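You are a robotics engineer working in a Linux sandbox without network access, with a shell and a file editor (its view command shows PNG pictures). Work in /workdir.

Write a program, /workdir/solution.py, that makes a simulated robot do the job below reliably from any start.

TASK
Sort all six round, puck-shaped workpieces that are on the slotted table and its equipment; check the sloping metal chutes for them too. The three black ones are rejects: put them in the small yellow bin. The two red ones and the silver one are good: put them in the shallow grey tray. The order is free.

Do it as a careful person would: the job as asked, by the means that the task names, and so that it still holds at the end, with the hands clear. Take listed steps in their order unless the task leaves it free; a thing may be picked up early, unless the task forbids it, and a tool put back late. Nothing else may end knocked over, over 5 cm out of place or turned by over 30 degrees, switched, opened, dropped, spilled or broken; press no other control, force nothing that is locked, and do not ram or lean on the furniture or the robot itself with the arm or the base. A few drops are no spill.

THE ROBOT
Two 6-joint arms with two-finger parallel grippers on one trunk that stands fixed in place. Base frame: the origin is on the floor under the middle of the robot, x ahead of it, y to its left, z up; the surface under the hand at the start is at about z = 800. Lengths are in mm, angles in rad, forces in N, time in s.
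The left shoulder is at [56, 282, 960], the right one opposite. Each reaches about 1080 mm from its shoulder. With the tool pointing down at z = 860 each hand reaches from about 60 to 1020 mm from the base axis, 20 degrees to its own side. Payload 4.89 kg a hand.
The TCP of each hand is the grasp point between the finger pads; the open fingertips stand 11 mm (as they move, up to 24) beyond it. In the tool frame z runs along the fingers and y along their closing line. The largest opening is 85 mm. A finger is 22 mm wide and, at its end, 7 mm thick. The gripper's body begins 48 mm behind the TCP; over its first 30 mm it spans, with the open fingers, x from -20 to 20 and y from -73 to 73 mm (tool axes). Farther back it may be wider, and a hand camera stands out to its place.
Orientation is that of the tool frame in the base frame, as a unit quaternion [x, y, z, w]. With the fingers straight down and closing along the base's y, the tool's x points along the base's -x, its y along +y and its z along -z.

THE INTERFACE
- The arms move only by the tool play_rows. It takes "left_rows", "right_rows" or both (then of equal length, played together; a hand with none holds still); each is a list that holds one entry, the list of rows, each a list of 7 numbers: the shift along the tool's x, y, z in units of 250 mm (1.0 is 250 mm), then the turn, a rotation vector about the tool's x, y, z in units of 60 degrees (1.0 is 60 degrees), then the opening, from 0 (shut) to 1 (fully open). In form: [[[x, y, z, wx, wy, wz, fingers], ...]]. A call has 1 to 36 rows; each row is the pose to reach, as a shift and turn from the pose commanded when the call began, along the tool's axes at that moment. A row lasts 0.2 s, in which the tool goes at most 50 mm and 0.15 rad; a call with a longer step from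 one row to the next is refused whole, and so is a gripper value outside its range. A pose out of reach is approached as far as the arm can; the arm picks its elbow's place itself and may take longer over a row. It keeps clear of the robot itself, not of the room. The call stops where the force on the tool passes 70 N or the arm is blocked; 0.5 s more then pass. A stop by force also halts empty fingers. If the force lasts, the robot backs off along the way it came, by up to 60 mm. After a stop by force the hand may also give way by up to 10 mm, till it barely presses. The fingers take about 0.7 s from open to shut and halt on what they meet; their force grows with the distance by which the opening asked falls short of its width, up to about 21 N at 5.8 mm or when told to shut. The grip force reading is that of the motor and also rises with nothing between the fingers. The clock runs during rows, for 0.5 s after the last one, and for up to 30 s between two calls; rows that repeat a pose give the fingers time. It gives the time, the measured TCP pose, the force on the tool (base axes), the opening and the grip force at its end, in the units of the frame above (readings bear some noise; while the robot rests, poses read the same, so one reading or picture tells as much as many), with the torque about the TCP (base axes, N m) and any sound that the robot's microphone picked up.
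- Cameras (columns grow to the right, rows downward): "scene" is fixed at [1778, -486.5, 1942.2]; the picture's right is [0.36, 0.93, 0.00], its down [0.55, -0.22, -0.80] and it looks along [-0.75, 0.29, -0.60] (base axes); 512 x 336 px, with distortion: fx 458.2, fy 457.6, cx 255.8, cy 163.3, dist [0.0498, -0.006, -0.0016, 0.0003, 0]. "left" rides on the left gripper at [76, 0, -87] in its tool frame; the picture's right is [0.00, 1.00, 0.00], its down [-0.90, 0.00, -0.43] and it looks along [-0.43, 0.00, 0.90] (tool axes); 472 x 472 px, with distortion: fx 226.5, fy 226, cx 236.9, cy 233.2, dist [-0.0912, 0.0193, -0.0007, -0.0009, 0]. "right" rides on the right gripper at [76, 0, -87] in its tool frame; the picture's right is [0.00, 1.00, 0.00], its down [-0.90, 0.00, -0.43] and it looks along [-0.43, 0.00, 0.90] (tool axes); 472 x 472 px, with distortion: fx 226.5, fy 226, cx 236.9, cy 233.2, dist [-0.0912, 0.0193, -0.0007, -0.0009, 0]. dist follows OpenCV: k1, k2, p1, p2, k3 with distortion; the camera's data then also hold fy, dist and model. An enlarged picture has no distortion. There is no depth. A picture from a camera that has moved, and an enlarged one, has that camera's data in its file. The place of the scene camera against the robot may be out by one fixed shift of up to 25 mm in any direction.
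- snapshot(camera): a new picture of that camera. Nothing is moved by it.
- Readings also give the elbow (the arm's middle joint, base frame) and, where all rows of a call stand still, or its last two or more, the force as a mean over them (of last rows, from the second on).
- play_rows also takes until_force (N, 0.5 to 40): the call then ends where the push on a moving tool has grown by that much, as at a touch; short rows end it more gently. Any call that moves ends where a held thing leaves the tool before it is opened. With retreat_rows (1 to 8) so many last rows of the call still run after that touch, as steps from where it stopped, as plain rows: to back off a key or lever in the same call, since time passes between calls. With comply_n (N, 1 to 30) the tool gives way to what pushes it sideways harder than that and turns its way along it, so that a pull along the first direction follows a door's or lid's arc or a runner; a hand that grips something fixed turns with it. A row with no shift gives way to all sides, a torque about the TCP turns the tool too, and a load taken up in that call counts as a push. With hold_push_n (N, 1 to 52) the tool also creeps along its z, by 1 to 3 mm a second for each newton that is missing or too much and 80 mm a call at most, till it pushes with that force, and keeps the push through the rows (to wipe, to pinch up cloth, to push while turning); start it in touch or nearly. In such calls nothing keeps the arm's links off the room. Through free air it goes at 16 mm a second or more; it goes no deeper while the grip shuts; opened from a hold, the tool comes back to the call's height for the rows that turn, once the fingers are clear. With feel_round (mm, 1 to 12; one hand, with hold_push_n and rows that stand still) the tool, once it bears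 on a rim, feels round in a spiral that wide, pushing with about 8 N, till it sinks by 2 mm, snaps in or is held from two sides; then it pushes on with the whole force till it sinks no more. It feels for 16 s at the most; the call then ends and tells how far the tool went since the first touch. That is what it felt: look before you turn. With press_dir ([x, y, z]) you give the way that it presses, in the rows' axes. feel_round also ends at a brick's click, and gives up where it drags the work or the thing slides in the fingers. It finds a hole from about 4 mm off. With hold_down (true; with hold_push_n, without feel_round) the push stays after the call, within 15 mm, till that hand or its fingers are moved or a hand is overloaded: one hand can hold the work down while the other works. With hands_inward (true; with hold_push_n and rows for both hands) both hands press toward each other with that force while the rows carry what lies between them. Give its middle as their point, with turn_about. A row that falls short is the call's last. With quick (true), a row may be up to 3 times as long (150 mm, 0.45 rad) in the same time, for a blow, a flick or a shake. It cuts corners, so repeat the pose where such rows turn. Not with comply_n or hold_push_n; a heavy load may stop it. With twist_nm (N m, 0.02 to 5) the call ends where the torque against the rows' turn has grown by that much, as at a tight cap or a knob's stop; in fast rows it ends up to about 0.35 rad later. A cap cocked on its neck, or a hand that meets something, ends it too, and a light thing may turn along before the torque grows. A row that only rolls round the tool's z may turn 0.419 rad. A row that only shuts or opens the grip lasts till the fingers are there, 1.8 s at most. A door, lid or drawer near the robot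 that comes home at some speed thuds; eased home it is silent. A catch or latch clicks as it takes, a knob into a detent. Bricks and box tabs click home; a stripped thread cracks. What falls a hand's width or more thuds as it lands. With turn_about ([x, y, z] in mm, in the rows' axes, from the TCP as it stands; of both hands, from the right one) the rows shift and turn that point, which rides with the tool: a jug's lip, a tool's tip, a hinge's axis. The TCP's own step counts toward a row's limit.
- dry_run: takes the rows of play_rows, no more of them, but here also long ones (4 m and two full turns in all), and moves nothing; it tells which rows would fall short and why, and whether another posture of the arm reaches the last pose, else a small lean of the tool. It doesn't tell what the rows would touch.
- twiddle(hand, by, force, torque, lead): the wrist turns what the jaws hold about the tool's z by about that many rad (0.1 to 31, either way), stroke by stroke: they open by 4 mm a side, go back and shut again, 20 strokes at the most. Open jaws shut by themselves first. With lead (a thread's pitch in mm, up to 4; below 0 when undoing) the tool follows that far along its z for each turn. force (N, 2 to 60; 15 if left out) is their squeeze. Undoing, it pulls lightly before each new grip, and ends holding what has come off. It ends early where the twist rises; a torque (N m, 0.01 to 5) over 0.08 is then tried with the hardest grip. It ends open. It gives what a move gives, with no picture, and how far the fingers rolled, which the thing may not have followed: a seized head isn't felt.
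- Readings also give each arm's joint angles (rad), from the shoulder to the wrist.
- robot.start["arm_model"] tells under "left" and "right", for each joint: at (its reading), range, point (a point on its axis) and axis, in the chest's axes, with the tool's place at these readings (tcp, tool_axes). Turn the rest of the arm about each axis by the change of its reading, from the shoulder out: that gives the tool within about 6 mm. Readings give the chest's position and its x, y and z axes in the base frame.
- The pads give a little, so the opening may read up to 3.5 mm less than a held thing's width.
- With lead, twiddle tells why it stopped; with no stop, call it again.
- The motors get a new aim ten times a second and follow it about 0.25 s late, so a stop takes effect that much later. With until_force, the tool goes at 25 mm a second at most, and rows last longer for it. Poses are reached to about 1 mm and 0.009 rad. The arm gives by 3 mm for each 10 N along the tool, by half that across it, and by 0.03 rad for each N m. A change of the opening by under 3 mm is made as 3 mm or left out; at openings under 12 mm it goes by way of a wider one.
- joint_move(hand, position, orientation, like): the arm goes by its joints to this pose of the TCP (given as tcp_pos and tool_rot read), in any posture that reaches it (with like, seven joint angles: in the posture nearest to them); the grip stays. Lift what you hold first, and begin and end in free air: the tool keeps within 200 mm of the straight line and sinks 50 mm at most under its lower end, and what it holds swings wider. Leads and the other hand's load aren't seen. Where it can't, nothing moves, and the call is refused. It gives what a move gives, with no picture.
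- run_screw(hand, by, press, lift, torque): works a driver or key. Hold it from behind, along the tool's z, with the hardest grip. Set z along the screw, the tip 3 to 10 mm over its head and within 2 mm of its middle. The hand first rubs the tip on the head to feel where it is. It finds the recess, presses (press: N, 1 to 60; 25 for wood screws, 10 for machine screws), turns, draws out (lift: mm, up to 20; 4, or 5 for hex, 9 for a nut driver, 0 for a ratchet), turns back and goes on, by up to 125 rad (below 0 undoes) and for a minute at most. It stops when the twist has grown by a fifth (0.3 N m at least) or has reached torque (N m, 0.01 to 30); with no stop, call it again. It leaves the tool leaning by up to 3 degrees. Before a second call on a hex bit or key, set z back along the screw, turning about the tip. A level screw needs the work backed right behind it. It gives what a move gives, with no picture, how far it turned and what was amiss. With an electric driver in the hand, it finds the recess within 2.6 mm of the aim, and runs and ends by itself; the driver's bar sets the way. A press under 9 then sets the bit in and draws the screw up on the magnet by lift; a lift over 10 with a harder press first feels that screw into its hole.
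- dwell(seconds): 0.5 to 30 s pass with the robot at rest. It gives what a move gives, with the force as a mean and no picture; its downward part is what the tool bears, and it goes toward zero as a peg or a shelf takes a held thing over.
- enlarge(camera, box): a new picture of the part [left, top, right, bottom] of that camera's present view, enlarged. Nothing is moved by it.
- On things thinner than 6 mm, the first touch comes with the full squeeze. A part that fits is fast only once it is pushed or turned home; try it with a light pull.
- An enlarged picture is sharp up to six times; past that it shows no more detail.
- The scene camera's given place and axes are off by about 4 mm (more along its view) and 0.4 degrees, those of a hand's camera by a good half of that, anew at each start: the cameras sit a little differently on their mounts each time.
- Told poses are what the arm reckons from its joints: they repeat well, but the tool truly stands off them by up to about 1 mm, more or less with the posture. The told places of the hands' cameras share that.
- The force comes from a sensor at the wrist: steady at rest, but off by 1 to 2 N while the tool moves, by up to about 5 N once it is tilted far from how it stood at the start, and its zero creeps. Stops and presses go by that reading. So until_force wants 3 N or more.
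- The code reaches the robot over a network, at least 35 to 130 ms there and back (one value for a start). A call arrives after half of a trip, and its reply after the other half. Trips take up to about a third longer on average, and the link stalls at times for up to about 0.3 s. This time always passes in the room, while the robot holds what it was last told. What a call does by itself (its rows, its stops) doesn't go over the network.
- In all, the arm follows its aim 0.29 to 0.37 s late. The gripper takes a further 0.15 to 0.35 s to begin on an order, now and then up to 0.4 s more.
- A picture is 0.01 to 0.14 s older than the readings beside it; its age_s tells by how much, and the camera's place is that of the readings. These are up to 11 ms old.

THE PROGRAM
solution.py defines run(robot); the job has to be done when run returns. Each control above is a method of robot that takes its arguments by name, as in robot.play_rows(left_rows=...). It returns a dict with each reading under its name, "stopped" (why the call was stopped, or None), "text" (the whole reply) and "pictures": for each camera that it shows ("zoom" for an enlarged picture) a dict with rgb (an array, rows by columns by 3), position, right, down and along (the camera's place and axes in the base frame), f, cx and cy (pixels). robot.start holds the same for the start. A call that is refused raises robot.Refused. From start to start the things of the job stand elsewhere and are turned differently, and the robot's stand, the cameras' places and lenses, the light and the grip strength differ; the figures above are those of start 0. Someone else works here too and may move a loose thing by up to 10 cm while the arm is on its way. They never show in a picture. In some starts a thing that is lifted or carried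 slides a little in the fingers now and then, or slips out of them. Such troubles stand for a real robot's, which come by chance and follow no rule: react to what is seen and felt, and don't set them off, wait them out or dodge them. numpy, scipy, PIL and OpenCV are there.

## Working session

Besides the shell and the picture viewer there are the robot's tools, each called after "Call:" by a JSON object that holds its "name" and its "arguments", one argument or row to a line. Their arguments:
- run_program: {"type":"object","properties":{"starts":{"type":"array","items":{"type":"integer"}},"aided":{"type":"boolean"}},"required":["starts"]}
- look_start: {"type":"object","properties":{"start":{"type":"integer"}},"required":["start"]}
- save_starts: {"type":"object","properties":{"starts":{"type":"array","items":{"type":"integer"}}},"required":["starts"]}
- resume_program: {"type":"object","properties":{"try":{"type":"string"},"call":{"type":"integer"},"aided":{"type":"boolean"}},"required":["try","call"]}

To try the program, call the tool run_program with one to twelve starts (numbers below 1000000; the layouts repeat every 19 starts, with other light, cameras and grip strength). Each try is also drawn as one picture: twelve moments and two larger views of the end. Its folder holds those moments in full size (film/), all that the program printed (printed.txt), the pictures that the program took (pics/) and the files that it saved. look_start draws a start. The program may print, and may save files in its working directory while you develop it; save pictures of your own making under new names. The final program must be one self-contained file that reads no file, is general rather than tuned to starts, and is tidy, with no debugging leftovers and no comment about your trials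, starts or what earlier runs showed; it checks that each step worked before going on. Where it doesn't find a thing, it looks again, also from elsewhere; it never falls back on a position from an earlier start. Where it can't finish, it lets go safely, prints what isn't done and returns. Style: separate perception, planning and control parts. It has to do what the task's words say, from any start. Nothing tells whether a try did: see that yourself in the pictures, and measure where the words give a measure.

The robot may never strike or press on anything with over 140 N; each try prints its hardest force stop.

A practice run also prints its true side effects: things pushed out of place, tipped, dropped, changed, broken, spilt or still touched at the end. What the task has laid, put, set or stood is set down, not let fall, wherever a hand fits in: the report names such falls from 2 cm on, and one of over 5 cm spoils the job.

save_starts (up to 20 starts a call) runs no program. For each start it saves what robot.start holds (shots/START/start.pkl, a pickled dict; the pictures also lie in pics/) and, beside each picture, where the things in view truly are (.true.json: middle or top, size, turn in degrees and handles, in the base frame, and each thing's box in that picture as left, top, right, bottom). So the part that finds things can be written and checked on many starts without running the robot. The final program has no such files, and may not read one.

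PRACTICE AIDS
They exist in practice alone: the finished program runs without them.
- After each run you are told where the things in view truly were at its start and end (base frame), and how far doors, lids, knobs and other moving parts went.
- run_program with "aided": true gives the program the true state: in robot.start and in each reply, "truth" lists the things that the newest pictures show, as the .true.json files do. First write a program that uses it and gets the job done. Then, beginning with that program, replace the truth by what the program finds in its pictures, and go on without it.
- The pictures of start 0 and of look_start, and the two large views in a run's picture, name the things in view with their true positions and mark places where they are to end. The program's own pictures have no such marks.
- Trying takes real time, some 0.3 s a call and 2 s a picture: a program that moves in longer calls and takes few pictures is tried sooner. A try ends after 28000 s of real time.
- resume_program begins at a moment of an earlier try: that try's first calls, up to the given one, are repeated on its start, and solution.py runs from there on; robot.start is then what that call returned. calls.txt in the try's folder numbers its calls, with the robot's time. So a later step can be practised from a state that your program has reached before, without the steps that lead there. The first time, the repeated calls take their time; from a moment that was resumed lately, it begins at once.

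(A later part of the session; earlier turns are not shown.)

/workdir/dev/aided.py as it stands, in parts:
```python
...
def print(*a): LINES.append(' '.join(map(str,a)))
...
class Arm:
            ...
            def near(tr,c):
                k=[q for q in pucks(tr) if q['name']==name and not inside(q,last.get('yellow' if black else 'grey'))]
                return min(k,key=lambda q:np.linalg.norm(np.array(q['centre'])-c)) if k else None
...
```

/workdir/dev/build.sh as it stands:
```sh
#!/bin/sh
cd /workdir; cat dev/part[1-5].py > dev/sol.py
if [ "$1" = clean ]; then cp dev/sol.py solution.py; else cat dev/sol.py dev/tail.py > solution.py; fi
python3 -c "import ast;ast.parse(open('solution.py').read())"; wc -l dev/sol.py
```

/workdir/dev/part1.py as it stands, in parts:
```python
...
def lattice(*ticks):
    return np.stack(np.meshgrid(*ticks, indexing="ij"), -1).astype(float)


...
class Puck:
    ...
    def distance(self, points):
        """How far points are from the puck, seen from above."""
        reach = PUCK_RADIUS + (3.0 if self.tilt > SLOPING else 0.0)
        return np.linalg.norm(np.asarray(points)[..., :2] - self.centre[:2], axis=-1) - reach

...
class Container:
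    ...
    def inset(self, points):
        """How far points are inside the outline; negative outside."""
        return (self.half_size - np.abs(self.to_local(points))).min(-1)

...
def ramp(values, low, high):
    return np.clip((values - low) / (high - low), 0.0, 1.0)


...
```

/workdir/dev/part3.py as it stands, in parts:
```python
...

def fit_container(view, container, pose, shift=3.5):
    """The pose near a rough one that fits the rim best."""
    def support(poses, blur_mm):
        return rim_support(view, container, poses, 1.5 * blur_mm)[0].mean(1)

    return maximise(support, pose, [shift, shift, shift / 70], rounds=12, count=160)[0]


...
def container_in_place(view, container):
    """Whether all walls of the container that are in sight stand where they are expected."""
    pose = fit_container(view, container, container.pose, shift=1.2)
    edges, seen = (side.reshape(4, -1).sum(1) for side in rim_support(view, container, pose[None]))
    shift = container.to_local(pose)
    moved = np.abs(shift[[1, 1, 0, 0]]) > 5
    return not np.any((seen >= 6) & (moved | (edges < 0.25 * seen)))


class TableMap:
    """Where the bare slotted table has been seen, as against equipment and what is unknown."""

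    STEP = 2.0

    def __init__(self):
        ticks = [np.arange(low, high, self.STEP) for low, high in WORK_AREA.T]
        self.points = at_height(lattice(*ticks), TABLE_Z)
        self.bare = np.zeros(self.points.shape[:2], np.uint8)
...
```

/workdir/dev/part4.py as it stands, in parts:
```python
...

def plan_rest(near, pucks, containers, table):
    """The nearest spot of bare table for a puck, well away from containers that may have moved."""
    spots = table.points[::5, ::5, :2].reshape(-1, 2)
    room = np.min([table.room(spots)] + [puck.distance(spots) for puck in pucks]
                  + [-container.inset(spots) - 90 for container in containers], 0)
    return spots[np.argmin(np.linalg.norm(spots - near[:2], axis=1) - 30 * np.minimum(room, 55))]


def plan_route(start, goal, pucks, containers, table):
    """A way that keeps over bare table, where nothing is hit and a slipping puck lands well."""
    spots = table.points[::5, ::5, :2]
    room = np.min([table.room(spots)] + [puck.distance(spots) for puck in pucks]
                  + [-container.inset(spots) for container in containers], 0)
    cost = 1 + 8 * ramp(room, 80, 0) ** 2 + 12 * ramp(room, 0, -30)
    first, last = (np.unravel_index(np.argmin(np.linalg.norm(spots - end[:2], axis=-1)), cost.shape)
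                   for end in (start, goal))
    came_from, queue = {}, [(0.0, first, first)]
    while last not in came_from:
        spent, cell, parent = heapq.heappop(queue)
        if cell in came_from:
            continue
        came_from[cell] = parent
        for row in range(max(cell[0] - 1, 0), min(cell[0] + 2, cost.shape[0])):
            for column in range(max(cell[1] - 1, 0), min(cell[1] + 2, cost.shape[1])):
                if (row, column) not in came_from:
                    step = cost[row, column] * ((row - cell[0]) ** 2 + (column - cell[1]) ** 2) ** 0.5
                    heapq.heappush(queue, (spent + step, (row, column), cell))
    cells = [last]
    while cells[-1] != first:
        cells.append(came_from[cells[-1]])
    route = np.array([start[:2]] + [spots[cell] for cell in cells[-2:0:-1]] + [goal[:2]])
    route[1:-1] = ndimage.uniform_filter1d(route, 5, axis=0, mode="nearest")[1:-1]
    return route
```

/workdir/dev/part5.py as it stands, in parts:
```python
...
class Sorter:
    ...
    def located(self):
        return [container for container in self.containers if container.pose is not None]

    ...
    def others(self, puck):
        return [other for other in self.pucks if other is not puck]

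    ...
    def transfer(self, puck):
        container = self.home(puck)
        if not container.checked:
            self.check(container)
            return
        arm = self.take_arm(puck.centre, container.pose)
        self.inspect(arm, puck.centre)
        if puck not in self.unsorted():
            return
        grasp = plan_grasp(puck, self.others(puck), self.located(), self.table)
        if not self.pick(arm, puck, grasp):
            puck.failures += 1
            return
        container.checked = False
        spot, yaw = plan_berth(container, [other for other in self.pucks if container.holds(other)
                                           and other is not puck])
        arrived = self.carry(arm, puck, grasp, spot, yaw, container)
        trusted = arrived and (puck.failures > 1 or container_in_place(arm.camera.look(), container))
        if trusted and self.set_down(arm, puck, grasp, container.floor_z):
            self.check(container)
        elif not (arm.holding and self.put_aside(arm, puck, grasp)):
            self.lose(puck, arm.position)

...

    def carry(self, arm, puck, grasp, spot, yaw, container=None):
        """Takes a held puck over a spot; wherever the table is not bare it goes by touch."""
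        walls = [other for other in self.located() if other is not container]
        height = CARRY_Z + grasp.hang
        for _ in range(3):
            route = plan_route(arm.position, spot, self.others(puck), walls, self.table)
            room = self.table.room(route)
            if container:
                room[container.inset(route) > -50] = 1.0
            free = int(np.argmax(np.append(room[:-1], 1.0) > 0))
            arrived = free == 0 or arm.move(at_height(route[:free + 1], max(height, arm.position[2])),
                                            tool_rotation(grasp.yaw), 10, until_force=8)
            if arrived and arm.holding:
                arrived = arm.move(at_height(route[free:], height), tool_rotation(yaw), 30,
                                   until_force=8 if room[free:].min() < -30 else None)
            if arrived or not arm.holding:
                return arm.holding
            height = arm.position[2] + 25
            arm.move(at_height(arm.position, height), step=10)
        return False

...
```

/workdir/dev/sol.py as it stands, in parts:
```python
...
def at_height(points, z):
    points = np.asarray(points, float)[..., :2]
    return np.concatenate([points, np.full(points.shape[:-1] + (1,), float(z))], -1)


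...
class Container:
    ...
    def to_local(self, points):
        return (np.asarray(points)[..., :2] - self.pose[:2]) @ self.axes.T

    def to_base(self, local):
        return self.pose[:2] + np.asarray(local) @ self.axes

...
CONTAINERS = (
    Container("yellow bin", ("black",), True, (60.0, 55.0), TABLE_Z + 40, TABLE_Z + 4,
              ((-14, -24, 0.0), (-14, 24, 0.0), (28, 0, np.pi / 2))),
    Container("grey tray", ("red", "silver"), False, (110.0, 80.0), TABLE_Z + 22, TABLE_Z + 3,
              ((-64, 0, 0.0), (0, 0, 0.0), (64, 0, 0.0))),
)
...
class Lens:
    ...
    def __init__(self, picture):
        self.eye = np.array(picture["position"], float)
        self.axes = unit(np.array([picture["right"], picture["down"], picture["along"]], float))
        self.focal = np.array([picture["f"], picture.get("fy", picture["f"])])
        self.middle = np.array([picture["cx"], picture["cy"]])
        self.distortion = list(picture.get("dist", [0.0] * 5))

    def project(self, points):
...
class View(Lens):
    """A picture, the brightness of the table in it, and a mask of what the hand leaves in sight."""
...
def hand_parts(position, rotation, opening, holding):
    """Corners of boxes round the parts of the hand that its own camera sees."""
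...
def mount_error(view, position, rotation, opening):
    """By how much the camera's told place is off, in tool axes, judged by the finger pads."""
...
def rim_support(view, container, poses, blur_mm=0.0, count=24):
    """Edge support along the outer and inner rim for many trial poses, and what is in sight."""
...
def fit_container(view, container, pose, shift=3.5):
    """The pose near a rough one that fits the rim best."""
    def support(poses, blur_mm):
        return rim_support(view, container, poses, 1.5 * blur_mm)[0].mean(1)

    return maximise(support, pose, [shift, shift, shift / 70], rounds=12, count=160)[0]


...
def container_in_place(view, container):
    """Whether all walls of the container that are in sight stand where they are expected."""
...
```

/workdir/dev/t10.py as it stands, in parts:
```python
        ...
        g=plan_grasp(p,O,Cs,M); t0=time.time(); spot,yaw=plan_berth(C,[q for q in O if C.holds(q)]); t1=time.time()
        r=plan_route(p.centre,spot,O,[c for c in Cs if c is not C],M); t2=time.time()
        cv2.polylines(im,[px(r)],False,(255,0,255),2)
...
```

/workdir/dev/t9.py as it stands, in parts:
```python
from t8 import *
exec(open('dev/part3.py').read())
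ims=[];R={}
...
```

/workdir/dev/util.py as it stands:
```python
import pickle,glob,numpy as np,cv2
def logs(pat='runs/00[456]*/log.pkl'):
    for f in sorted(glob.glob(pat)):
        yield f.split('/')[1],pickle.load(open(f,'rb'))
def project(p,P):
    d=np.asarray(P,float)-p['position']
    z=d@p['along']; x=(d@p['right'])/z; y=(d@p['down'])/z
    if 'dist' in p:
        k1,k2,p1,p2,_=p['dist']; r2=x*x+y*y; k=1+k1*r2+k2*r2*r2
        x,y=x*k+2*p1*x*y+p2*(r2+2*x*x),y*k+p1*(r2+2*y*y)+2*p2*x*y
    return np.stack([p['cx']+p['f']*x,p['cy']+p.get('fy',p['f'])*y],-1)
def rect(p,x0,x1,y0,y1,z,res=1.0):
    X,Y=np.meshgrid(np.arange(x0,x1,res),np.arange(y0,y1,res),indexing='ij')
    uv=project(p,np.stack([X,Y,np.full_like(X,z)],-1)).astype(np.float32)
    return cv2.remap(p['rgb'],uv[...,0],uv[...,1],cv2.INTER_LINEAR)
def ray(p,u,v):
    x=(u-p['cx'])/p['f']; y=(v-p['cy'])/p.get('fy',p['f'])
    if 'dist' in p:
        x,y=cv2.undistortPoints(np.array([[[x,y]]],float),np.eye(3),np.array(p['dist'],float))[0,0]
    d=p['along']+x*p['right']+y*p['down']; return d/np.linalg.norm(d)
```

View /workdir/dev/v1.png

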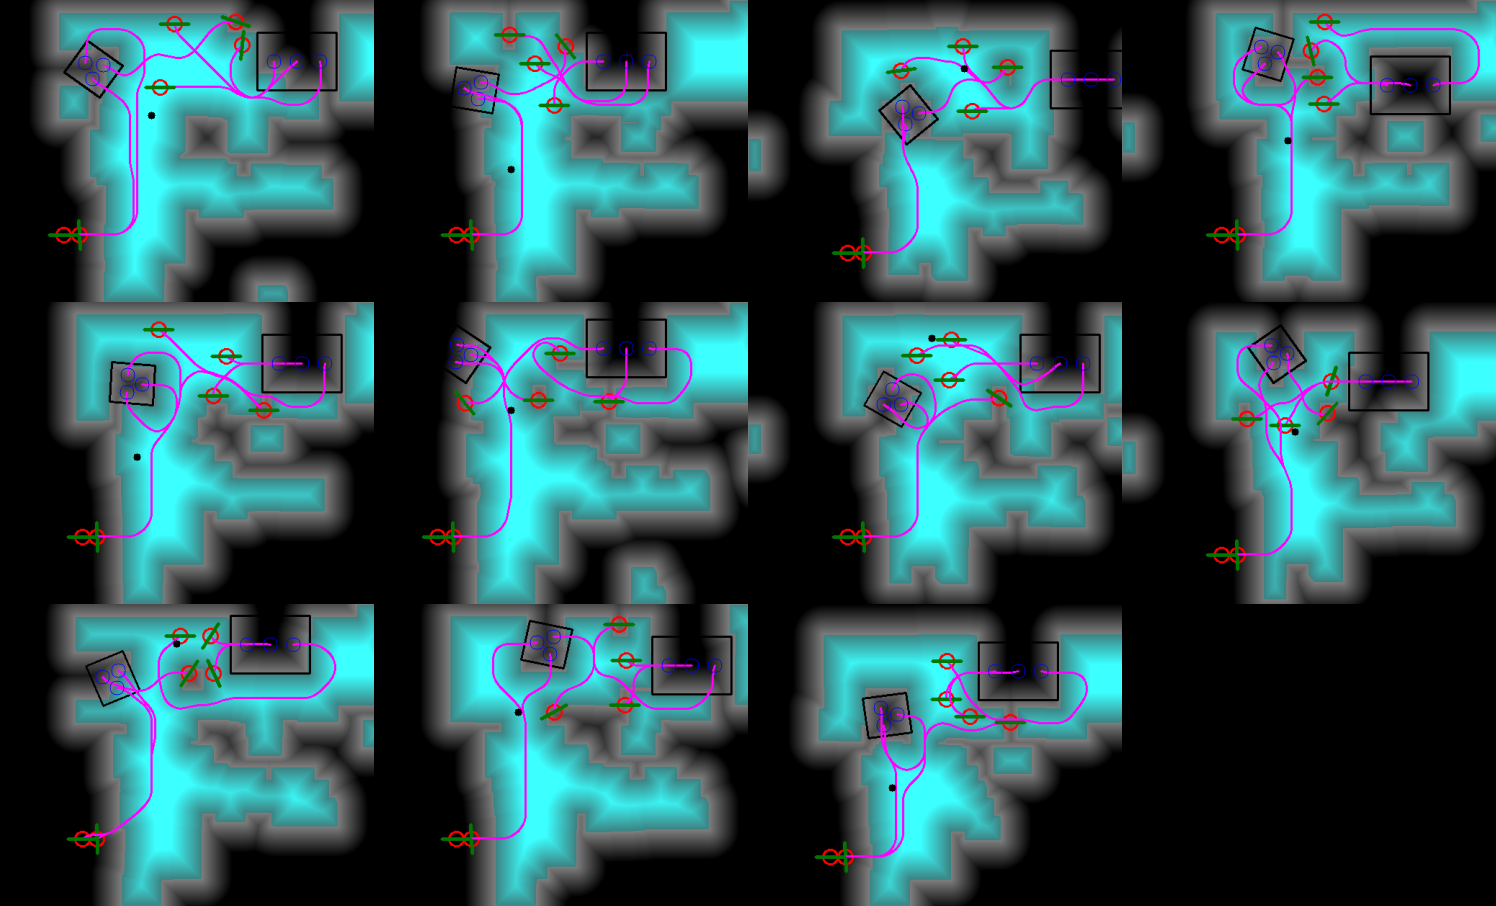

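```bash
cd /workdir; cat > dev/t11.py <<'E'
from util import *
from sol import *
def V(e,W,off=np.zeros(3)):
    pic=dict(e['pic']); pic['position']=np.array(pic['position'])-e['R']@off
    return View(pic,W,hand_parts(e['p'],e['R'],e['w'],30<e['w']<44))
ims=[]
for name,log in logs():
    W={e['side']:np.median(e['pic']['rgb'][40:230].max(-1)) for e in (log[0],log[3])}
    off={}
    for e in (log[0],log[3]): off[e['side']]=mount_error(View(e['pic']),e['p'],e['R'],e['w'])
    for i,e in enumerate(log):
        if e['tag']!='above': continue
        C=CONTAINERS[e['side']=='left']
        t=[t for t in e['truth'] if t['name'].startswith(C.name.split()[0]) and 'tray' in t['name']]
        C=replace(C,pose=np.array([*t[0].get('centre',t[0].get('top'))[:2],np.radians(t[0]['yaw'])]))
        v=V(e,W[e['side']],off[e['side']]); rng=np.random.default_rng(i)
        C2=replace(C,pose=C.pose+[*rng.normal(0,1.2,2),0.01])
        if not container_in_place(v,C2):
            pose = fit_container(v, C2, C2.pose, shift=1.2)
            edges, seen = (side.reshape(4, -1).sum(1) for side in rim_support(v, C2, pose[None]))
            print(name,i,C.name,seen,(edges/np.maximum(seen,1)).round(2),C2.to_local(pose).round(1))
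            im=e['pic']['rgb'].copy()
            cv2.polylines(im,[v.project(at_height(C.to_base(np.concatenate([np.linspace(a,b,9) for a,b in zip([[1,1],[1,-1],[-1,-1],[-1,1]],[[1,-1],[-1,-1],[-1,1],[1,1]])])*C.half_size),C.rim_z)).round().astype(np.int32)],True,(0,255,0),1)
            ims.append(im[:330])
cv2.imwrite('dev/v1.png',np.vstack([np.hstack(ims[0:3]),np.hstack(ims[-3:])])[...,::-1])
E
python3 dev/t11.py
```

```text
004_start0 38 yellow bin [12 12 24  0] [0.48 0.78 0.6  0.  ] [ 9.4 -1.9]
005_start3 32 yellow bin [12 11 24  0] [0.51 0.79 0.52 0.  ] [ 6.8 -0. ]
005_start4 15 yellow bin [ 3 24 14 11] [0.32 0.47 0.61 0.62] [ 0.7 -6.7]
005_start4 40 grey tray [ 9  9  0 24] [0.79 0.22 0.   0.8 ] [-1.9  1.2]
005_start4 56 grey tray [21 21  0  0] [0.81 0.17 0.   0.  ] [10.1 -0.2]
006_start11 24 yellow bin [24  0 14 10] [0.6  0.28 0.67 0.54] [-0.9  9.8]
006_start13 24 yellow bin [24  3 13 11] [0.55 0.28 0.55 0.59] [-2.5  9.2]
006_start13 48 grey tray [16 16  0 24] [0.6  0.55 0.   0.75] [5.  1.9]
006_start21 30 yellow bin [24  3 13 10] [0.61 0.63 0.67 0.53] [-3.6  5.4]
006_start5 43 yellow bin [12 12 24  0] [0.65 0.7  0.57 0.  ] [ 9.5 -1.8]
006_start5 59 grey tray [16 16  0 24] [0.74 0.43 0.   0.74] [5.3 0.3]
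006_start7 29 yellow bin [24  5 13 10] [0.61 0.25 0.76 0.57] [-1.3  6.7]
006_start7 37 yellow bin [12 12 24  0] [0.69 0.7  0.59 0.  ] [9.  1.5]
```

View /workdir/dev/v1.png

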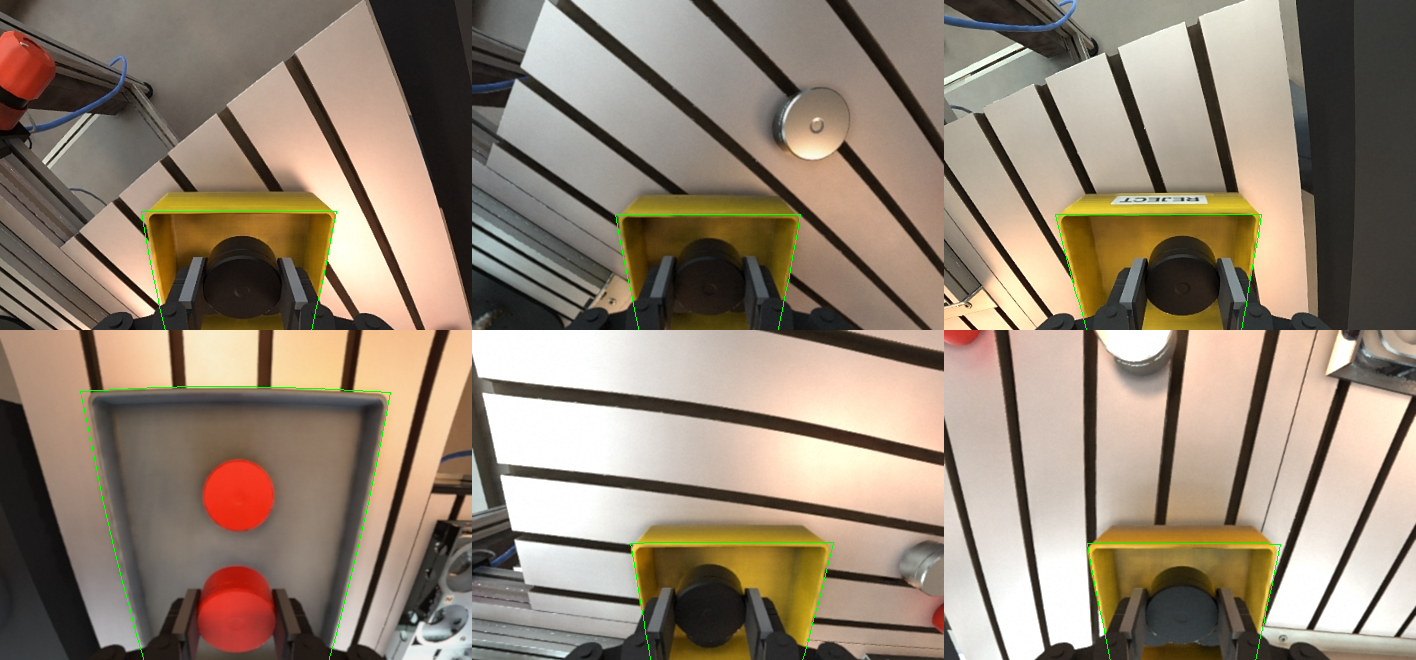

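```bash
cd /workdir; python3 - <<'E'
s=open('dev/part3.py').read()
a=s.index('    pose = fit_container(view, container, container.pose, shift=1.2)'); b=s.index('class TableMap')
s=s[:a]+'''    shifts = np.linspace(-3.0, 3.0, 7)
    poses = container.pose + lattice(shifts, shifts, [0.0]).reshape(-1, 3)
    edges, seen = (values.reshape(len(poses), 4, -1).sum(-1)
                   for values in rim_support(view, container, poses))
    return bool(np.all((seen.min(0) < 8) | np.any(edges > 0.3 * seen, 0)))


'''+s[b:]
s=s.replace('def fit_container(view, container, pose, shift=3.5):','def fit_container(view, container, pose):').replace('[shift, shift, shift / 70]','[3.5, 3.5, 0.05]')
open('dev/part3.py','w').write(s)
s=open('dev/part4.py').read()
a=s.index('def plan_rest'); b=s.index('    first, last = (np.unravel')
s=s[:a]+'''def plan_rest(near, pucks, containers, table):
    """The nearest spot of bare table for a puck, well away from containers that may have moved."""
    spots = table.points[::5, ::5, :2].reshape(-1, 2)
    room = np.min([table.room(spots)] + [puck.distance(spots) for puck in pucks]
                  + [-container.inset(spots) - 90 for container in containers], 0)
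    return spots[np.argmin(np.linalg.norm(spots - near[:2], axis=1) - 30 * np.minimum(room, 55))]


def plan_route(start, goal, pucks, containers, table):
    """A way that keeps over bare table, where nothing is hit and a slipping puck lands well."""
    spots = table.points[::5, ::5, :2]
    room = np.min([table.room(spots)] + [puck.distance(spots) for puck in pucks]
                  + [-box.inset(spots) for box in containers if box.inset(goal) < 0], 0)
    cost = 1 + 6 * ramp(room, 70, 0) ** 2 + 12 * ramp(room, 0, -30)
    for container in containers:
        if container.inset(goal) > 0:
            cost[container.inset(spots) > -10] = 1.0
'''+s[b:]
open('dev/part4.py','w').write(s)
s=open('dev/part5.py').read()
s=s.replace('''spot, yaw, container=None):''','''spot, yaw):''').replace('''        walls = [other for other in self.located() if other is not container]
''','').replace('''self.others(puck), walls, self.table)
            room = self.table.room(route)
            if container:
                room[container.inset(route) > -50] = 1.0
''','''self.others(puck), self.located(), self.table)
            room = np.max([self.table.room(route)] + [box.inset(route) + 50 for box in self.located()], 0)
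''').replace('spot, yaw, container)','spot, yaw)')
open('dev/part5.py','w').write(s)
E
sed -i 's/\[c for c in Cs if c is not C\]/Cs/' dev/t10.py; dev/build.sh; python3 dev/t10.py
```

```text
1075 dev/sol.py
{('yellow bin', 'same'): (32, 32), ('yellow bin', 'moved'): (7, 32), ('grey tray', 'same'): (32, 32), ('grey tray', 'moved'): (1, 32)} 0.06262636184692383 0.032811880111694336
```

Call:
{"name": "run_program", "arguments": {
  "starts": [0],
  "aided": true
}}

```text
start 0: the program ran to its end; ended at 784 s after 438 calls; force stops 0; side effects: none; picture: runs/007_start0/film.png
truly, at the start (base frame, mm): black workpiece middle [229.0, 204.0, 811.0], turned -54.0 degrees; yellow reject tray middle [361.0, -191.0, 820.0], turned -126.0 degrees; black workpiece middle [822.0, -230.0, 843.0], turned -90.0 degrees; black workpiece middle [822.0, -273.0, 852.0], turned -90.0 degrees; red workpiece middle [236.0, 34.0, 812.0], turned 94.0 degrees; grey stock tray top [340.0, 374.0, 803.0], turned -90.0 degrees; red workpiece middle [412.0, -6.0, 812.0], turned 51.0 degrees; silver workpiece middle [295.0, 222.0, 812.0], turned 176.0 degrees; near arm forearm middle [558.0, -387.0, 950.0], turned to 48.0 degrees (shut -30.0, open 60.0); near arm upper link middle [615.0, -397.0, 957.0], turned to 0.0 degrees (shut -12.0, open 40.0); steel pallet two middle [550.0, 358.0, 810.0], turned -90.0 degrees; near arm wrist middle [488.0, -387.0, 866.0], turned to 2.0 degrees (shut -60.0, open 70.0); near arm turret middle [626.0, -383.0, 871.0], turned to 0.0 degrees (shut -110.0, open 12.0); steel pallet three middle [550.0, 110.0, 810.0], turned -90.0 degrees; near arm right jaw middle [450.0, -369.0, 818.0], slid to -0.0 (shut -4.0, open 17.0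); near arm left jaw middle [450.0, -405.0, 818.0], slid to -0.0 (shut -4.0, open 17.0)
truly, at the end (base frame, mm): black workpiece middle [229.0, 204.0, 811.0], turned -54.0 degrees; yellow reject tray middle [361.0, -191.0, 820.0], turned -126.0 degrees; black workpiece middle [372.0, -213.0, 815.0], turned -37.0 degrees; black workpiece middle [333.0, -185.0, 815.0], turned -148.0 degrees; red workpiece middle [340.0, 372.0, 816.0], turned 90.0 degrees; grey stock tray top [340.0, 374.0, 803.0], turned -90.0 degrees; red workpiece middle [342.0, 308.0, 816.0], turned 53.0 degrees; silver workpiece middle [342.0, 436.0, 816.0], turned 112.0 degrees; near arm forearm middle [558.0, -387.0, 950.0], turned to 48.0 degrees (shut -30.0, open 60.0); near arm wrist middle [488.0, -387.0, 866.0], turned to 2.0 degrees (shut -60.0, open 70.0); near arm left jaw middle [450.0, -405.0, 818.0], slid to -0.0 (shut -4.0, open 17.0); near arm right jaw middle [450.0, -369.0, 818.0], slid to -0.0 (shut -4.0, open 17.0); grey stock tray middle [340.0, 374.0, 811.0], turned -90.0 degrees; near arm upper link middle [615.0, -397.0, 957.0], turned to 0.0 degrees (shut -12.0, open 40.0); red air valve middle [415.0, -418.0, 751.0], turned to 0.0 degrees (shut 0.0, open 90.0); near arm turret middle [626.0, -383.0, 871.0], turned to 0.0 degrees (shut -110.0, open 12.0)
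truly, parts that move: near arm forearm turns from -30 (shut) to 60 (open) degrees: 48 at the start, 48 to 48 on the way, 48 at the end; near arm upper link turns from -12 (shut) to 40 (open) degrees: 0 at the start, 0 to 0 on the way, 0 at the end; near arm wrist turns from -60 (shut) to 70 (open) degrees: 2 at the start, 2 to 2 on the way, 2 at the end; near arm turret turns from -110 (shut) to 12 (open) degrees: 0 at the start, 0 to 0 on the way, 0 at the end; near arm right jaw slides from -4 (shut) to 17 (open) mm: -0 at the start, -0 to -0 on the way, -0 at the end; near arm left jaw slides from -4 (shut) to 17 (open) mm: -0 at the start, -0 to -0 on the way, -0 at the end; red air valve turns from 0 (shut) to 90 (open) degrees: 0 at the start, 0 to 0 on the way, 0 at the end; far arm upper link turns from -12 (shut) to 40 (open) degrees: 0 at the start, 0 to 0 on the way, 0 at the end
Not done: a black workpiece was not found.
calls 438 pics 201 cpu 229 surveys 22 inspects 52 picks 12 lost 20 aside 0 short 5 slips 2
```

```bash
cd /workdir; grep -v '^      #' runs/007_start0/lines.txt | cut -c1-230 | head -120
```

```text
>> survey  [400, 300]
      TRUTH [('black ', (229.0, 204.0, 811.0), 0, None), ('black ', (822.0, -230.0, 843.0), 0, None), ('black ', (822.0, -273.0, 852.0), 30, None), ('grey s', (340.0, 374.0, 803.0), None, -90.0), ('grey s', (340.0, 374.0, 811.0), 
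   mount_error  = [-1.7, 0.4, 3.5]
   find_container v0 <yellow bin None> = None
   find_container v0 <grey tray None> = [340.1, 371.7, -1.6]
   puck_leads  = [<red [235.8, 30.9, 811.8] t0 s1.21>, <red [413.7, -14.3, 807.2] t0 s1.13>, <black [228.0, 200.8, 804.5] t0 s1.04>, <silver [296.1, 221.6, 819.9] t0 s0.63>, <silver [376.5, 239.6, 820.0] t0 s0.30>, <silver [228.2,
   puck_leads  = [<silver [331.0, 493.6, 823.5] t0 s0.35>, <silver [513.8, 327.3, 824.1] t0 s0.33>, <black [492.0, 463.4, 829.7] t0 s0.28>, <silver [284.0, 497.8, 814.1] t0 s0.28>, <silver [378.4, 497.7, 813.1] t0 s0.26>, <silver 
>> inspect  left [235.8, 30.9, 811.8]
   puck_leads  = [<red [237.3, 32.1, 812.7] t0 s1.13>, <silver [202.8, -7.4, 798.2] t0 s0.08>, <silver [274.9, 69.0, 824.6] t0 s0.07>, <silver [206.9, 68.0, 823.8] t0 s0.05>]
   measure_puck [v3, v4] <red [237.3, 32.1, 812.7] t0 s1.13> = <red [237.3, 32.1, 812.7] t0 s0.76>
   identify_pucks [v3, v4] [235.8, 30.9, 811.8] = [<red [237.3, 32.1, 812.7] t0 s0.76>]
>> inspect  left [413.7, -14.3, 807.2]
   puck_leads  = [<red [413.1, -7.5, 812.5] t0 s0.98>, <black [378.4, -42.9, 811.8] t0 s0.11>, <silver [418.2, -47.9, 832.7] t0 s0.09>]
   measure_puck [v5, v6] <red [413.1, -7.5, 812.5] t0 s0.98> = <red [413.1, -7.5, 812.5] t0 s0.66>
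   identify_pucks [v5, v6] [413.7, -14.3, 807.2] = [<red [413.1, -7.5, 812.5] t0 s0.66>]
>> inspect  left [228.0, 200.8, 804.5]
   puck_leads  = [<black [230.3, 202.3, 811.9] t0 s1.01>, <silver [204.5, 164.6, 795.5] t0 s0.11>]
   measure_puck [v7, v8] <black [230.3, 202.3, 811.9] t0 s1.01> = <black [230.3, 202.3, 812.0] t0 s0.73>
   identify_pucks [v7, v8] [228.0, 200.8, 804.5] = [<black [230.3, 202.3, 812.0] t0 s0.73>]
>> inspect  left [296.1, 221.6, 819.9]
   puck_leads  = [<silver [296.1, 220.1, 812.5] t0 s0.76>, <silver [271.8, 221.2, 849.6] t0 s0.12>, <silver [302.6, 243.7, 806.0] t0 s0.06>]
   measure_puck [v9, v10] <silver [296.1, 220.1, 812.5] t0 s0.76> = <silver [296.1, 220.2, 812.5] t0 s0.70>
   identify_pucks [v9, v10] [296.1, 221.6, 819.9] = [<silver [296.1, 220.2, 812.5] t0 s0.70>]
>> survey  [400, -80]
   mount_error  = [2.2, 1.3, -3.2]
   find_container v11 <yellow bin None> = [358.9, -186.4, 0.9]
   puck_leads  = [<black [501.2, -426.1, 800.8] t0 s0.44>, <silver [427.2, -294.6, 832.4] t0 s0.38>, <red [401.7, -340.5, 831.9] t0 s0.34>, <silver [467.7, -46.2, 818.6] t0 s0.28>, <silver [523.2, -172.4, 824.0] t0 s0.24>, <black 
   puck_leads  = [<red [236.1, 36.7, 812.3] t0 s1.22>, <black [229.4, 206.6, 812.8] t0 s1.15>, <red [413.0, -3.1, 808.9] t0 s1.09>, <silver [295.2, 224.3, 814.1] t0 s0.68>, <silver [377.8, 224.1, 813.0] t0 s0.27>, <black [196.3, 1
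>> inspect  right [501.2, -426.1, 800.8]
   puck_leads  = [<silver [533.9, -403.0, 816.7] t0 s0.20>, <silver [530.1, -439.8, 825.9] t0 s0.16>, <silver [532.4, -470.9, 820.5] t0 s0.13>, <silver [486.9, -448.3, 841.0] t0 s0.11>]
   identify_pucks [v14, v15] [501.2, -426.1, 800.8] = []
>> survey  [820, -150]
   puck_leads  = [<black [822.9, -229.5, 837.5] t0 s0.83>, <black [828.9, -277.0, 828.7] t0 s0.67>, <black [649.5, -189.4, 808.5] t0 s0.41>, <silver [837.1, -182.5, 830.3] t0 s0.32>, <silver [735.6, -179.0, 831.9] t0 s0.32>, <silv
   puck_leads  = [<black [956.5, -182.0, 838.3] t0 s0.48>, <silver [838.4, -179.2, 824.8] t0 s0.31>, <silver [715.6, -178.6, 822.7] t0 s0.27>, <silver [775.1, -181.8, 823.2] t0 s0.27>, <black [642.2, -175.0, 834.3] t0 s0.27>, <sil
>> inspect  right [822.9, -229.5, 837.5]
   puck_leads  = [<black [822.0, -228.1, 843.7] t0 s0.91>, <silver [817.2, -187.4, 832.1] t0 s0.24>, <black [827.2, -273.2, 842.8] t0 s0.21>]
   measure_puck [v19, v20] <black [822.0, -228.1, 843.7] t0 s0.91> = <black [822.0, -228.1, 843.6] t0 s0.62>
   identify_pucks [v19, v20] [822.9, -229.5, 837.5] = [<black [822.0, -228.1, 843.6] t0 s0.62>]
>> inspect  right [828.9, -277.0, 828.7]
   puck_leads  = [<black [824.6, -270.7, 845.8] t0 s0.54>, <silver [810.6, -296.1, 897.2] t0 s0.15>]
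   measure_puck [v21, v22] <black [824.6, -270.7, 845.8] t0 s0.54> = <black [822.0, -271.3, 852.9] t27 s0.46>
   identify_pucks [v21, v22] [828.9, -277.0, 828.7] = [<black [822.0, -271.3, 852.9] t27 s0.46>]
>> transfer  <black [230.3, 202.3, 812.0] t0 s0.73>
>> check  <yellow bin [358.9, -186.4, 54.0]>
   find_container v23 <yellow bin [358.9, -186.4, 54.0]> = [360.0, -188.8, 0.9]
   check  = True
>> transfer  <black [230.3, 202.3, 812.0] t0 s0.73>
>> inspect  right [230.3, 202.3, 812.0]
   puck_leads  = [<black [229.3, 206.7, 810.6] t0 s1.14>, <silver [259.3, 232.7, 805.1] t0 s0.11>, <silver [225.1, 147.0, 803.6] t0 s0.07>]
   measure_puck [v25, v26] <black [229.3, 206.7, 810.6] t0 s1.14> = <black [229.3, 206.7, 810.5] t0 s0.80>
   identify_pucks [v25, v26] [230.3, 202.3, 812.0] = [<black [229.3, 206.7, 810.5] t0 s0.80>]
   plan_grasp  = <yaw -28>
>> pick  right <black [229.3, 206.7, 810.5] t0 s0.73> <yaw -28>
      SHORT of [229.3, 206.7, 958.7]
   pick  = False
>> transfer  <black [822.0, -228.1, 843.6] t0 s0.62>
>> inspect  right [822.0, -228.1, 843.6]
   puck_leads  = [<black [822.3, -228.1, 842.7] t0 s0.83>, <black [824.3, -270.2, 844.1] t0 s0.44>, <silver [796.8, -186.4, 827.4] t0 s0.24>]
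   measure_puck [v27, v28] <black [822.3, -228.1, 842.7] t0 s0.83> = <black [822.4, -228.1, 842.6] t0 s0.59>
   measure_puck [v27, v28] <black [824.3, -270.2, 844.1] t0 s0.44> = <black [824.4, -271.4, 845.9] t22 s0.36>
   identify_pucks [v27, v28] [822.0, -228.1, 843.6] = [<black [822.4, -228.1, 842.6] t0 s0.59>]
   plan_grasp  = <yaw -88>
>> pick  right <black [822.4, -228.1, 842.6] t0 s0.62> <yaw -88>
   sight_puck v29 <black [822.4, -228.1, 842.6] t0 s0.62> = [823.4, -232.0, 843.2]
   pick  = True
   plan_berth  = [[373.3, -214.5], -0.62]
>> carry  right <black [823.4, -232.0, 843.2] t0 s0.62> <yaw -88> [373.3, -214.5] -0.62
   carry  = True
      TRUTH [('black ', (372.0, -213.0, 863.0), 0, None)]
   container_in_place v30 <yellow bin [361.1, -188.6, 54.5]> = True
>> set_down  right <black [823.4, -232.0, 843.2] t0 s0.62> <yaw -88> 804.00
   set_down  = True
>> check  <yellow bin [361.1, -188.6, 54.5]>
      TRUTH [('black ', (372.0, -213.0, 815.0), 0, None), ('yellow', (361.0, -191.0, 820.0), 0, -125.0)]
   find_container v31 <yellow bin [361.1, -188.6, 54.5]> = [360.4, -189.1, 0.9]
   sight_puck v32 <black [373.4, -214.8, 815.0] t0 s0.62> = None
>> lose  <black [373.4, -214.8, 815.0] t0 s0.62> [361.3, -188.9, 1.0]
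   check  = False
>> survey  [411.3, -188.9]
   puck_leads  = [<black [372.2, -211.6, 810.9] t0 s1.21>, <red [410.6, -403.4, 762.0] t0 s0.45>, <black [488.7, -397.7, 819.0] t0 s0.43>, <silver [404.6, -379.2, 829.7] t0 s0.33>, <silver [330.8, -208.0, 840.5] t0 s0.29>, <silver
   puck_leads  = [<red [236.2, 37.0, 812.7] t0 s1.22>, <black [372.2, -211.5, 811.2] t0 s1.16>, <red [413.2, -2.0, 809.7] t0 s1.15>, <silver [331.1, -209.7, 828.2] t0 s0.28>, <silver [523.0, -116.1, 804.7] t0 s0.26>, <silver [330.
>> inspect  right [372.2, -211.6, 810.9]
   puck_leads  = [<black [371.5, -211.0, 813.7] t0 s0.97>, <silver [408.8, -243.7, 850.8] t0 s0.11>, <silver [343.4, -240.1, 903.9] t0 s0.06>, <silver [402.9, -189.3, 822.1] t0 s0.05>]
   measure_puck [v36, v37] <black [371.5, -211.0, 813.7] t0 s0.97> = <black [371.4, -210.9, 814.1] t0 s0.59>
   identify_pucks [v36, v37] [372.2, -211.6, 810.9] = [<black [371.4, -210.9, 814.1] t0 s0.59>]
>> transfer  <red [237.3, 32.1, 812.7] t0 s0.76>
>> check  <grey tray [340.1, 371.7, -90.3]>
   find_container v38 <grey tray [340.1, 371.7, -90.3]> = [340.1, 371.5, -1.6]
   check  = True
>> transfer  <red [237.3, 32.1, 812.7] t0 s0.76>
>> inspect  left [237.3, 32.1, 812.7]
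   puck_leads  = [<red [237.4, 32.0, 812.6] t0 s1.11>, <silver [267.4, -12.5, 848.5] t0 s0.10>, <silver [227.7, 83.3, 805.7] t0 s0.00>]
   measure_puck [v40, v41] <red [237.4, 32.0, 812.6] t0 s1.11> = <red [237.4, 32.0, 812.6] t0 s0.78>
   identify_pucks [v40, v41] [237.3, 32.1, 812.7] = [<red [237.4, 32.0, 812.6] t0 s0.78>]
   plan_grasp  = <yaw 0>
>> pick  left <red [237.4, 32.0, 812.6] t0 s0.76> <yaw 0>
      TRUTH [('red wo', (296.0, 15.0, 812.0), 0, None)]
   sight_puck v42 <red [237.4, 32.0, 812.6] t0 s0.76> = None
   pick  = False
>> transfer  <silver [296.1, 220.2, 812.5] t0 s0.70>
>> inspect  left [296.1, 220.2, 812.5]
   puck_leads  = [<silver [296.1, 220.5, 812.7] t0 s0.69>, <silver [271.9, 221.4, 850.2] t0 s0.12>, <silver [331.7, 243.2, 802.9] t0 s0.09>]
   measure_puck [v43, v44] <silver [296.1, 220.5, 812.7] t0 s0.69> = <silver [296.2, 220.5, 812.6] t0 s0.61>
   identify_pucks [v43, v44] [296.1, 220.2, 812.5] = [<silver [296.2, 220.5, 812.6] t0 s0.61>]
   plan_grasp  = <yaw 64>
>> pick  left <silver [296.2, 220.5, 812.6] t0 s0.70> <yaw 64>
   sight_puck v45 <silver [296.2, 220.5, 812.6] t0 s0.70> = [295.6, 221.9, 811.9]
   pick  = True
   plan_berth  = [[341.3, 435.8], -0.00]
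>> carry  left <silver [295.6, 221.9, 811.9] t0 s0.70> <yaw 64> [341.3, 435.8] -0.00
   carry  = True
      TRUTH [('silver', (341.0, 436.0, 862.0), 1, None)]
   container_in_place v46 <grey tray [341.1, 371.8, -90.2]> = True
>> set_down  left <silver [295.6, 221.9, 811.9] t0 s0.70> <yaw 64> 803.00
   set_down  = True
>> check  <grey tray [341.1, 371.8, -90.2]>
      TRUTH [('silver', (342.0, 436.0, 816.0), 0, None)]
   find_container v47 <grey tray [341.1, 371.8, -90.2]> = [339.3, 371.3, -1.6]
   sight_puck v48 <silver [341.6, 435.5, 815.5] t0 s0.70> = None
>> lose  <silver [341.6, 435.5, 815.5] t0 s0.70> [340.9, 371.6, -1.6]
```

```bash
cd /workdir; grep -B2 'SHORT' runs/007_start0/lines.txt | cut -c1-170; grep -v '^      #\|puck_leads\|measure_puck\|plan_\|find_cont\|>> inspect\|TRUTH' runs/007_start0/lines.txt | cut -c1-130 | sed -n '58,175p' | grep -v 'identify_pucks.*= \[\]'; ls -la --time-style=full-iso runs/007_start0 solution.py | cut -c30-
```

```text
>> pick  right <black [229.3, 206.7, 810.5] t0 s0.73> <yaw -28>
      #50 t85.6 r n5 [254.5, 238.1, 1027.4] w54.5 F[1.1, 0.6, 0.3] 
      SHORT of [229.3, 206.7, 958.7]
--
>> inspect  right [230.2, 202.2, 810.8]
      #273 t499.4 r n14 [283.3, 132.6, 1096.1] w85.1 F[0.7, -0.3, -0.2] 
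      SHORT of [280.0, 132.2, 1100.0]
--
>> pick  right <black [229.8, 206.4, 808.9] t0 s0.80> <yaw 8>
      #333 t603.9 r n5 [255.0, 238.7, 1027.6] w54.5 F[0.7, 0.4, 0.3] 
      SHORT of [229.8, 206.4, 957.1]
--
>> pick  right <black [229.4, 206.6, 809.5] t0 s0.80> <yaw 68>
      #338 t610.9 r n11 [242.2, 189.1, 994.8] w54.5 F[0.6, -0.1, 0.8] 
      SHORT of [229.4, 206.6, 957.7]
--
>> pick  right <black [229.5, 206.8, 811.2] t0 s0.80> <yaw -52>
      #376 t676.9 r n8 [249.1, 234.7, 1014.9] w54.5 F[0.6, -0.1, 1.2] 
      SHORT of [229.5, 206.8, 959.4]
   check  = False
>> survey  [390.9, 371.6]
   identify_pucks [v52, v53] [338.5, 422.7, 861.3] = [<silver [343.0, 434.0, 815.1] t0 s0.42>]
>> transfer  <red [413.1, -7.5, 812.5] t0 s0.66>
   identify_pucks [v54, v55] [413.1, -7.5, 812.5] = [<red [413.0, -7.9, 812.6] t0 s0.82>]
>> pick  left <red [413.0, -7.9, 812.6] t0 s0.66> <yaw 0>
   sight_puck v56 <red [413.0, -7.9, 812.6] t0 s0.66> = [412.7, -6.1, 812.2]
   pick  = True
>> carry  left <red [412.7, -6.1, 812.2] t0 s0.66> <yaw 0> [340.9, 371.6] -0.00
   carry  = False
>> lose  <red [412.7, -6.1, 812.2] t0 s0.66> [400.8, 142.6, 881.3]
>> survey  [450.8, 142.6]
   identify_pucks [v60, v61] [295.7, 12.2, 808.6] = [<red [297.5, 13.3, 812.0] t0 s0.72>]
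>> transfer  <red [297.5, 13.3, 812.0] t0 s0.72>
>> check  <grey tray [340.9, 371.6, -90.1]>
   sight_puck v63 <silver [343.0, 434.0, 815.1] t0 s0.42> = None
>> lose  <silver [343.0, 434.0, 815.1] t0 s0.42> [341.2, 371.8, -1.6]
   check  = False
>> survey  [391.2, 371.8]
   identify_pucks [v67, v68] [338.4, 421.9, 862.8] = [<silver [343.0, 434.0, 814.3] t0 s0.45>]
>> transfer  <red [297.5, 13.3, 812.0] t0 s0.72>
   identify_pucks [v69, v70] [297.5, 13.3, 812.0] = [<red [297.5, 13.3, 812.9] t0 s0.79>]
>> pick  left <red [297.5, 13.3, 812.9] t0 s0.72> <yaw 0>
   sight_puck v71 <red [297.5, 13.3, 812.9] t0 s0.72> = [297.1, 15.0, 812.4]
   pick  = True
>> carry  left <red [297.1, 15.0, 812.4] t0 s0.72> <yaw 0> [341.2, 371.8] -0.00
   carry  = True
   container_in_place v72 <grey tray [341.2, 371.8, -90.0]> = True
>> set_down  left <red [297.1, 15.0, 812.4] t0 s0.72> <yaw 0> 803.00
   set_down  = True
>> check  <grey tray [341.2, 371.8, -90.0]>
   sight_puck v74 <red [340.4, 371.8, 815.5] t0 s0.72> = [341.4, 369.9, 817.3]
   sight_puck v74 <silver [343.0, 434.0, 814.3] t0 s0.45> = None
>> lose  <silver [343.0, 434.0, 814.3] t0 s0.45> [341.0, 371.6, -1.6]
   check  = False
>> survey  [391.0, 371.6]
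   identify_pucks [v78, v79] [343.9, 436.3, 802.2] = [<silver [342.6, 433.6, 815.9] t0 s0.43>]
>> transfer  <black [822.0, -271.3, 852.9] t27 s0.46>
   identify_pucks [v80, v81] [822.0, -271.3, 852.9] = [<black [822.7, -270.1, 849.4] t28 s0.53>]
>> pick  right <black [822.7, -270.1, 849.4] t28 s0.46> <yaw 0>
   sight_puck v82 <black [822.7, -270.1, 849.4] t28 s0.46> = [822.2, -272.3, 850.4]
   pick  = True
>> carry  right <black [822.2, -272.3, 850.4] t28 s0.46> <yaw 0> [332.8, -185.8] -0.62
   carry  = False
>> lose  <black [822.2, -272.3, 850.4] t28 s0.46> [578.2, -89.6, 881.6]
>> survey  [628.2, -89.6]
   identify_pucks [v86, v87] [658.0, -80.5, 807.9] = [<black [657.8, -79.8, 812.0] t0 s0.64>]
>> transfer  <black [657.8, -79.8, 812.0] t0 s0.64>
>> check  <yellow bin [361.3, -188.9, 54.5]>
   sight_puck v89 <black [371.4, -210.9, 814.1] t0 s0.59> = [372.1, -211.1, 812.7]
   check  = True
>> transfer  <black [657.8, -79.8, 812.0] t0 s0.64>
   identify_pucks [v90, v91] [657.8, -79.8, 812.0] = [<black [658.0, -80.2, 811.2] t0 s0.52>]
>> pick  right <black [658.0, -80.2, 811.2] t0 s0.64> <yaw 0>
   sight_puck v92 <black [658.0, -80.2, 811.2] t0 s0.64> = [657.6, -81.9, 811.0]
   pick  = True
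>> carry  right <black [657.6, -81.9, 811.0] t0 s0.64> <yaw 0> [332.8, -185.6] -0.62
   carry  = True
   container_in_place v93 <yellow bin [361.3, -188.7, 54.5]> = True
>> set_down  right <black [657.6, -81.9, 811.0] t0 s0.64> <yaw 0> 804.00
   set_down  = True
>> check  <yellow bin [361.3, -188.7, 54.5]>
   sight_puck v95 <black [372.1, -211.1, 812.7] t0 s0.59> = [373.2, -211.2, 805.1]
   sight_puck v95 <black [332.0, -184.5, 815.0] t0 s0.64> = [333.0, -182.2, 814.6]
   check  = True
>> transfer  <black [229.3, 206.7, 810.5] t0 s0.73>
>> lose  <black [229.3, 206.7, 810.5] t0 s0.73> [229.3, 206.7, 810.5]
>> survey  [279.3, 206.7]
   identify_pucks [v101, v102] [230.4, 202.1, 802.7] = [<black [230.1, 202.3, 810.7] t0 s0.75>]
>> transfer  <black [230.1, 202.3, 810.7] t0 s0.75>
>> lose  <black [230.1, 202.3, 810.7] t0 s0.75> [230.1, 202.3, 810.7]
>> survey  [280.1, 202.3]
   identify_pucks [v108, v109] [230.6, 202.1, 802.9] = [<black [230.2, 202.2, 810.5] t0 s0.76>]
>> transfer  <black [230.2, 202.2, 810.5] t0 s0.76>
>> lose  <black [230.2, 202.2, 810.5] t0 s0.76> [230.2, 202.2, 810.5]
>> survey  [280.2, 202.2]
   identify_pucks [v115, v116] [230.4, 202.0, 802.6] = [<black [230.2, 202.4, 810.4] t0 s0.83>]
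>> transfer  <black [230.2, 202.4, 810.4] t0 s0.83>
>> lose  <black [230.2, 202.4, 810.4] t0 s0.83> [230.2, 202.4, 810.4]
>> survey  [280.2, 202.4]
   identify_pucks [v122, v123] [230.5, 202.2, 803.1] = [<black [230.2, 202.2, 810.8] t0 s0.80>]
>> transfer  <black [230.2, 202.2, 810.8] t0 s0.80>
      SHORT of [280.0, 132.2, 1100.0]
>> lose  <black [230.2, 202.2, 810.8] t0 s0.80> [230.2, 202.2, 810.8]
>> survey  [280.2, 202.2]
   identify_pucks [v129, v130] [230.3, 202.0, 802.5] = [<black [230.1, 202.2, 811.0] t0 s0.81>]
>> transfer  <black [230.1, 202.2, 811.0] t0 s0.81>
>> lose  <black [230.1, 202.2, 811.0] t0 s0.81> [230.1, 202.2, 811.0]
>> survey  [280.1, 202.2]
   identify_pucks [v136, v137] [230.6, 202.1, 802.6] = [<black [230.3, 202.4, 810.3] t0 s0.81>]
>> transfer  <black [230.3, 202.4, 810.3] t0 s0.81>
>> lose  <black [230.3, 202.4, 810.3] t0 s0.81> [230.3, 202.4, 810.3]
>> survey  [280.3, 202.4]
   identify_pucks [v143, v144] [230.7, 202.1, 802.2] = [<black [230.1, 202.5, 810.5] t0 s0.72>]
>> transfer  <black [230.1, 202.5, 810.5] t0 s0.72>
>> lose  <black [230.1, 202.5, 810.5] t0 s0.72> [230.1, 202.5, 810.5]
>> survey  [280.1, 202.5]
   identify_pucks [v150, v151] [230.3, 202.2, 803.0] = [<black [230.2, 202.1, 810.6] t0 s0.80>]
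>> transfer  <black [230.2, 202.1, 810.6] t0 s0.80>
   identify_pucks [v152, v153] [230.2, 202.1, 810.6] = [<black [229.8, 206.4, 808.9] t0 s0.52>]
>> pick  right <black [229.8, 206.4, 808.9] t0 s0.80> <yaw 8>
      SHORT of [229.8, 206.4, 957.1]
   pick  = False
>> transfer  <black [229.8, 206.4, 808.9] t0 s0.80>
   identify_pucks [v154, v155] [229.8, 206.4, 808.9] = [<black [229.4, 206.6, 809.5] t0 s0.70>]
>> pick  right <black [229.4, 206.6, 809.5] t0 s0.80> <yaw 68>
      SHORT of [229.4, 206.6, 957.7]
   pick  = False
>> transfer  <red [237.4, 32.0, 812.6] t0 s0.76>
0 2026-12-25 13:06:51.921524865 +0000 solution.py



  4096 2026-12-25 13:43:39.293524865 +0000 .
  4096 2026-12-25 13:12:55.433524865 +0000 ..
  9104 1970-01-01 00:00:00.000000000 +0000 calls.txt
  4096 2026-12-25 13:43:39.085524865 +0000 film
706072 1970-01-01 00:00:00.000000000 +0000 film.png
 63600 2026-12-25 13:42:48.401208553 +0000 lines.txt
944544 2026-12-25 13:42:48.397524865 +0000 log.pkl
 20480 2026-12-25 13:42:30.309524865 +0000 pics
   134 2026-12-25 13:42:48.401208553 +0000 printed.txt
 52720 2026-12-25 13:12:55.441801661 +0000 solution.py
```

```bash
cd /workdir; cat > dev/show.py <<'E'
import pickle,sys,numpy as np,cv2
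log=pickle.load(open('runs/'+sys.argv[1]+'/log.pkl','rb'))
ims=[]
for i in map(int,sys.argv[2:]):
    e=log[i]; im=np.zeros((472,472,3),np.uint8); x=e['pic']['rgb']; im[:x.shape[0],:x.shape[1]]=x[:472,:472]
    cv2.putText(im,f"{i}",(5,20),0,0.7,(0,255,0),2); ims.append(cv2.resize(im,(360,360),interpolation=cv2.INTER_AREA))
while len(ims)%4: ims.append(np.zeros_like(ims[0]))
cv2.imwrite('dev/v1.png',np.vstack([np.hstack(ims[i:i+4]) for i in range(0,len(ims),4)])[...,::-1])
E
python3 dev/show.py 007_start0 27 28 32 48 52 53 96 97; grep -n 'right ->' runs/004_start0/lines.txt | head -8 | cut -c1-150; grep -A6 'transfer  <black \[229.3, 206.7, 810.5' runs/007_start0/lines.txt | tail -7 | cut -c1-250; head -12 runs/007_start0/calls.txt
```

```text
>> transfer  <black [229.3, 206.7, 810.5] t0 s0.73>
>> inspect  right [229.3, 206.7, 810.5]
      #217 t399.8 r n9 [280.0, 136.6, 1100.2] w85.1 F[0.4, 1.1, -0.1] 
      #219 t401.7 r n5 [280.0, 276.6, 1100.6] w85.1 F[0.6, 0.2, -0.4] 
   puck_leads  = [<black [231.1, 202.1, 795.2] t0 s0.57>, <silver [225.3, 247.4, 818.6] t0 s0.15>, <silver [261.2, 208.7, 894.7] t0 s0.08>, <silver [273.5, 151.9, 824.2] t0 s0.05>]
   measure_puck [v96, v97] <black [231.1, 202.1, 795.2] t0 s0.57> = <black [230.4, 202.7, 808.8] t22 s0.55>
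   identify_pucks [v96, v97] [229.3, 206.7, 810.5] = []
1 2.8 s play_rows
2 4.9 s play_rows
3 5.0 s snapshot
4 13.6 s enlarge
5 13.7 s enlarge
6 18.0 s play_rows
7 18.1 s enlarge
8 19.9 s play_rows
9 20.0 s enlarge
10 23.1 s play_rows
11 23.1 s enlarge
12 24.9 s play_rowsgrep: runs/004_start0/lines.txt: No such file or directory
```

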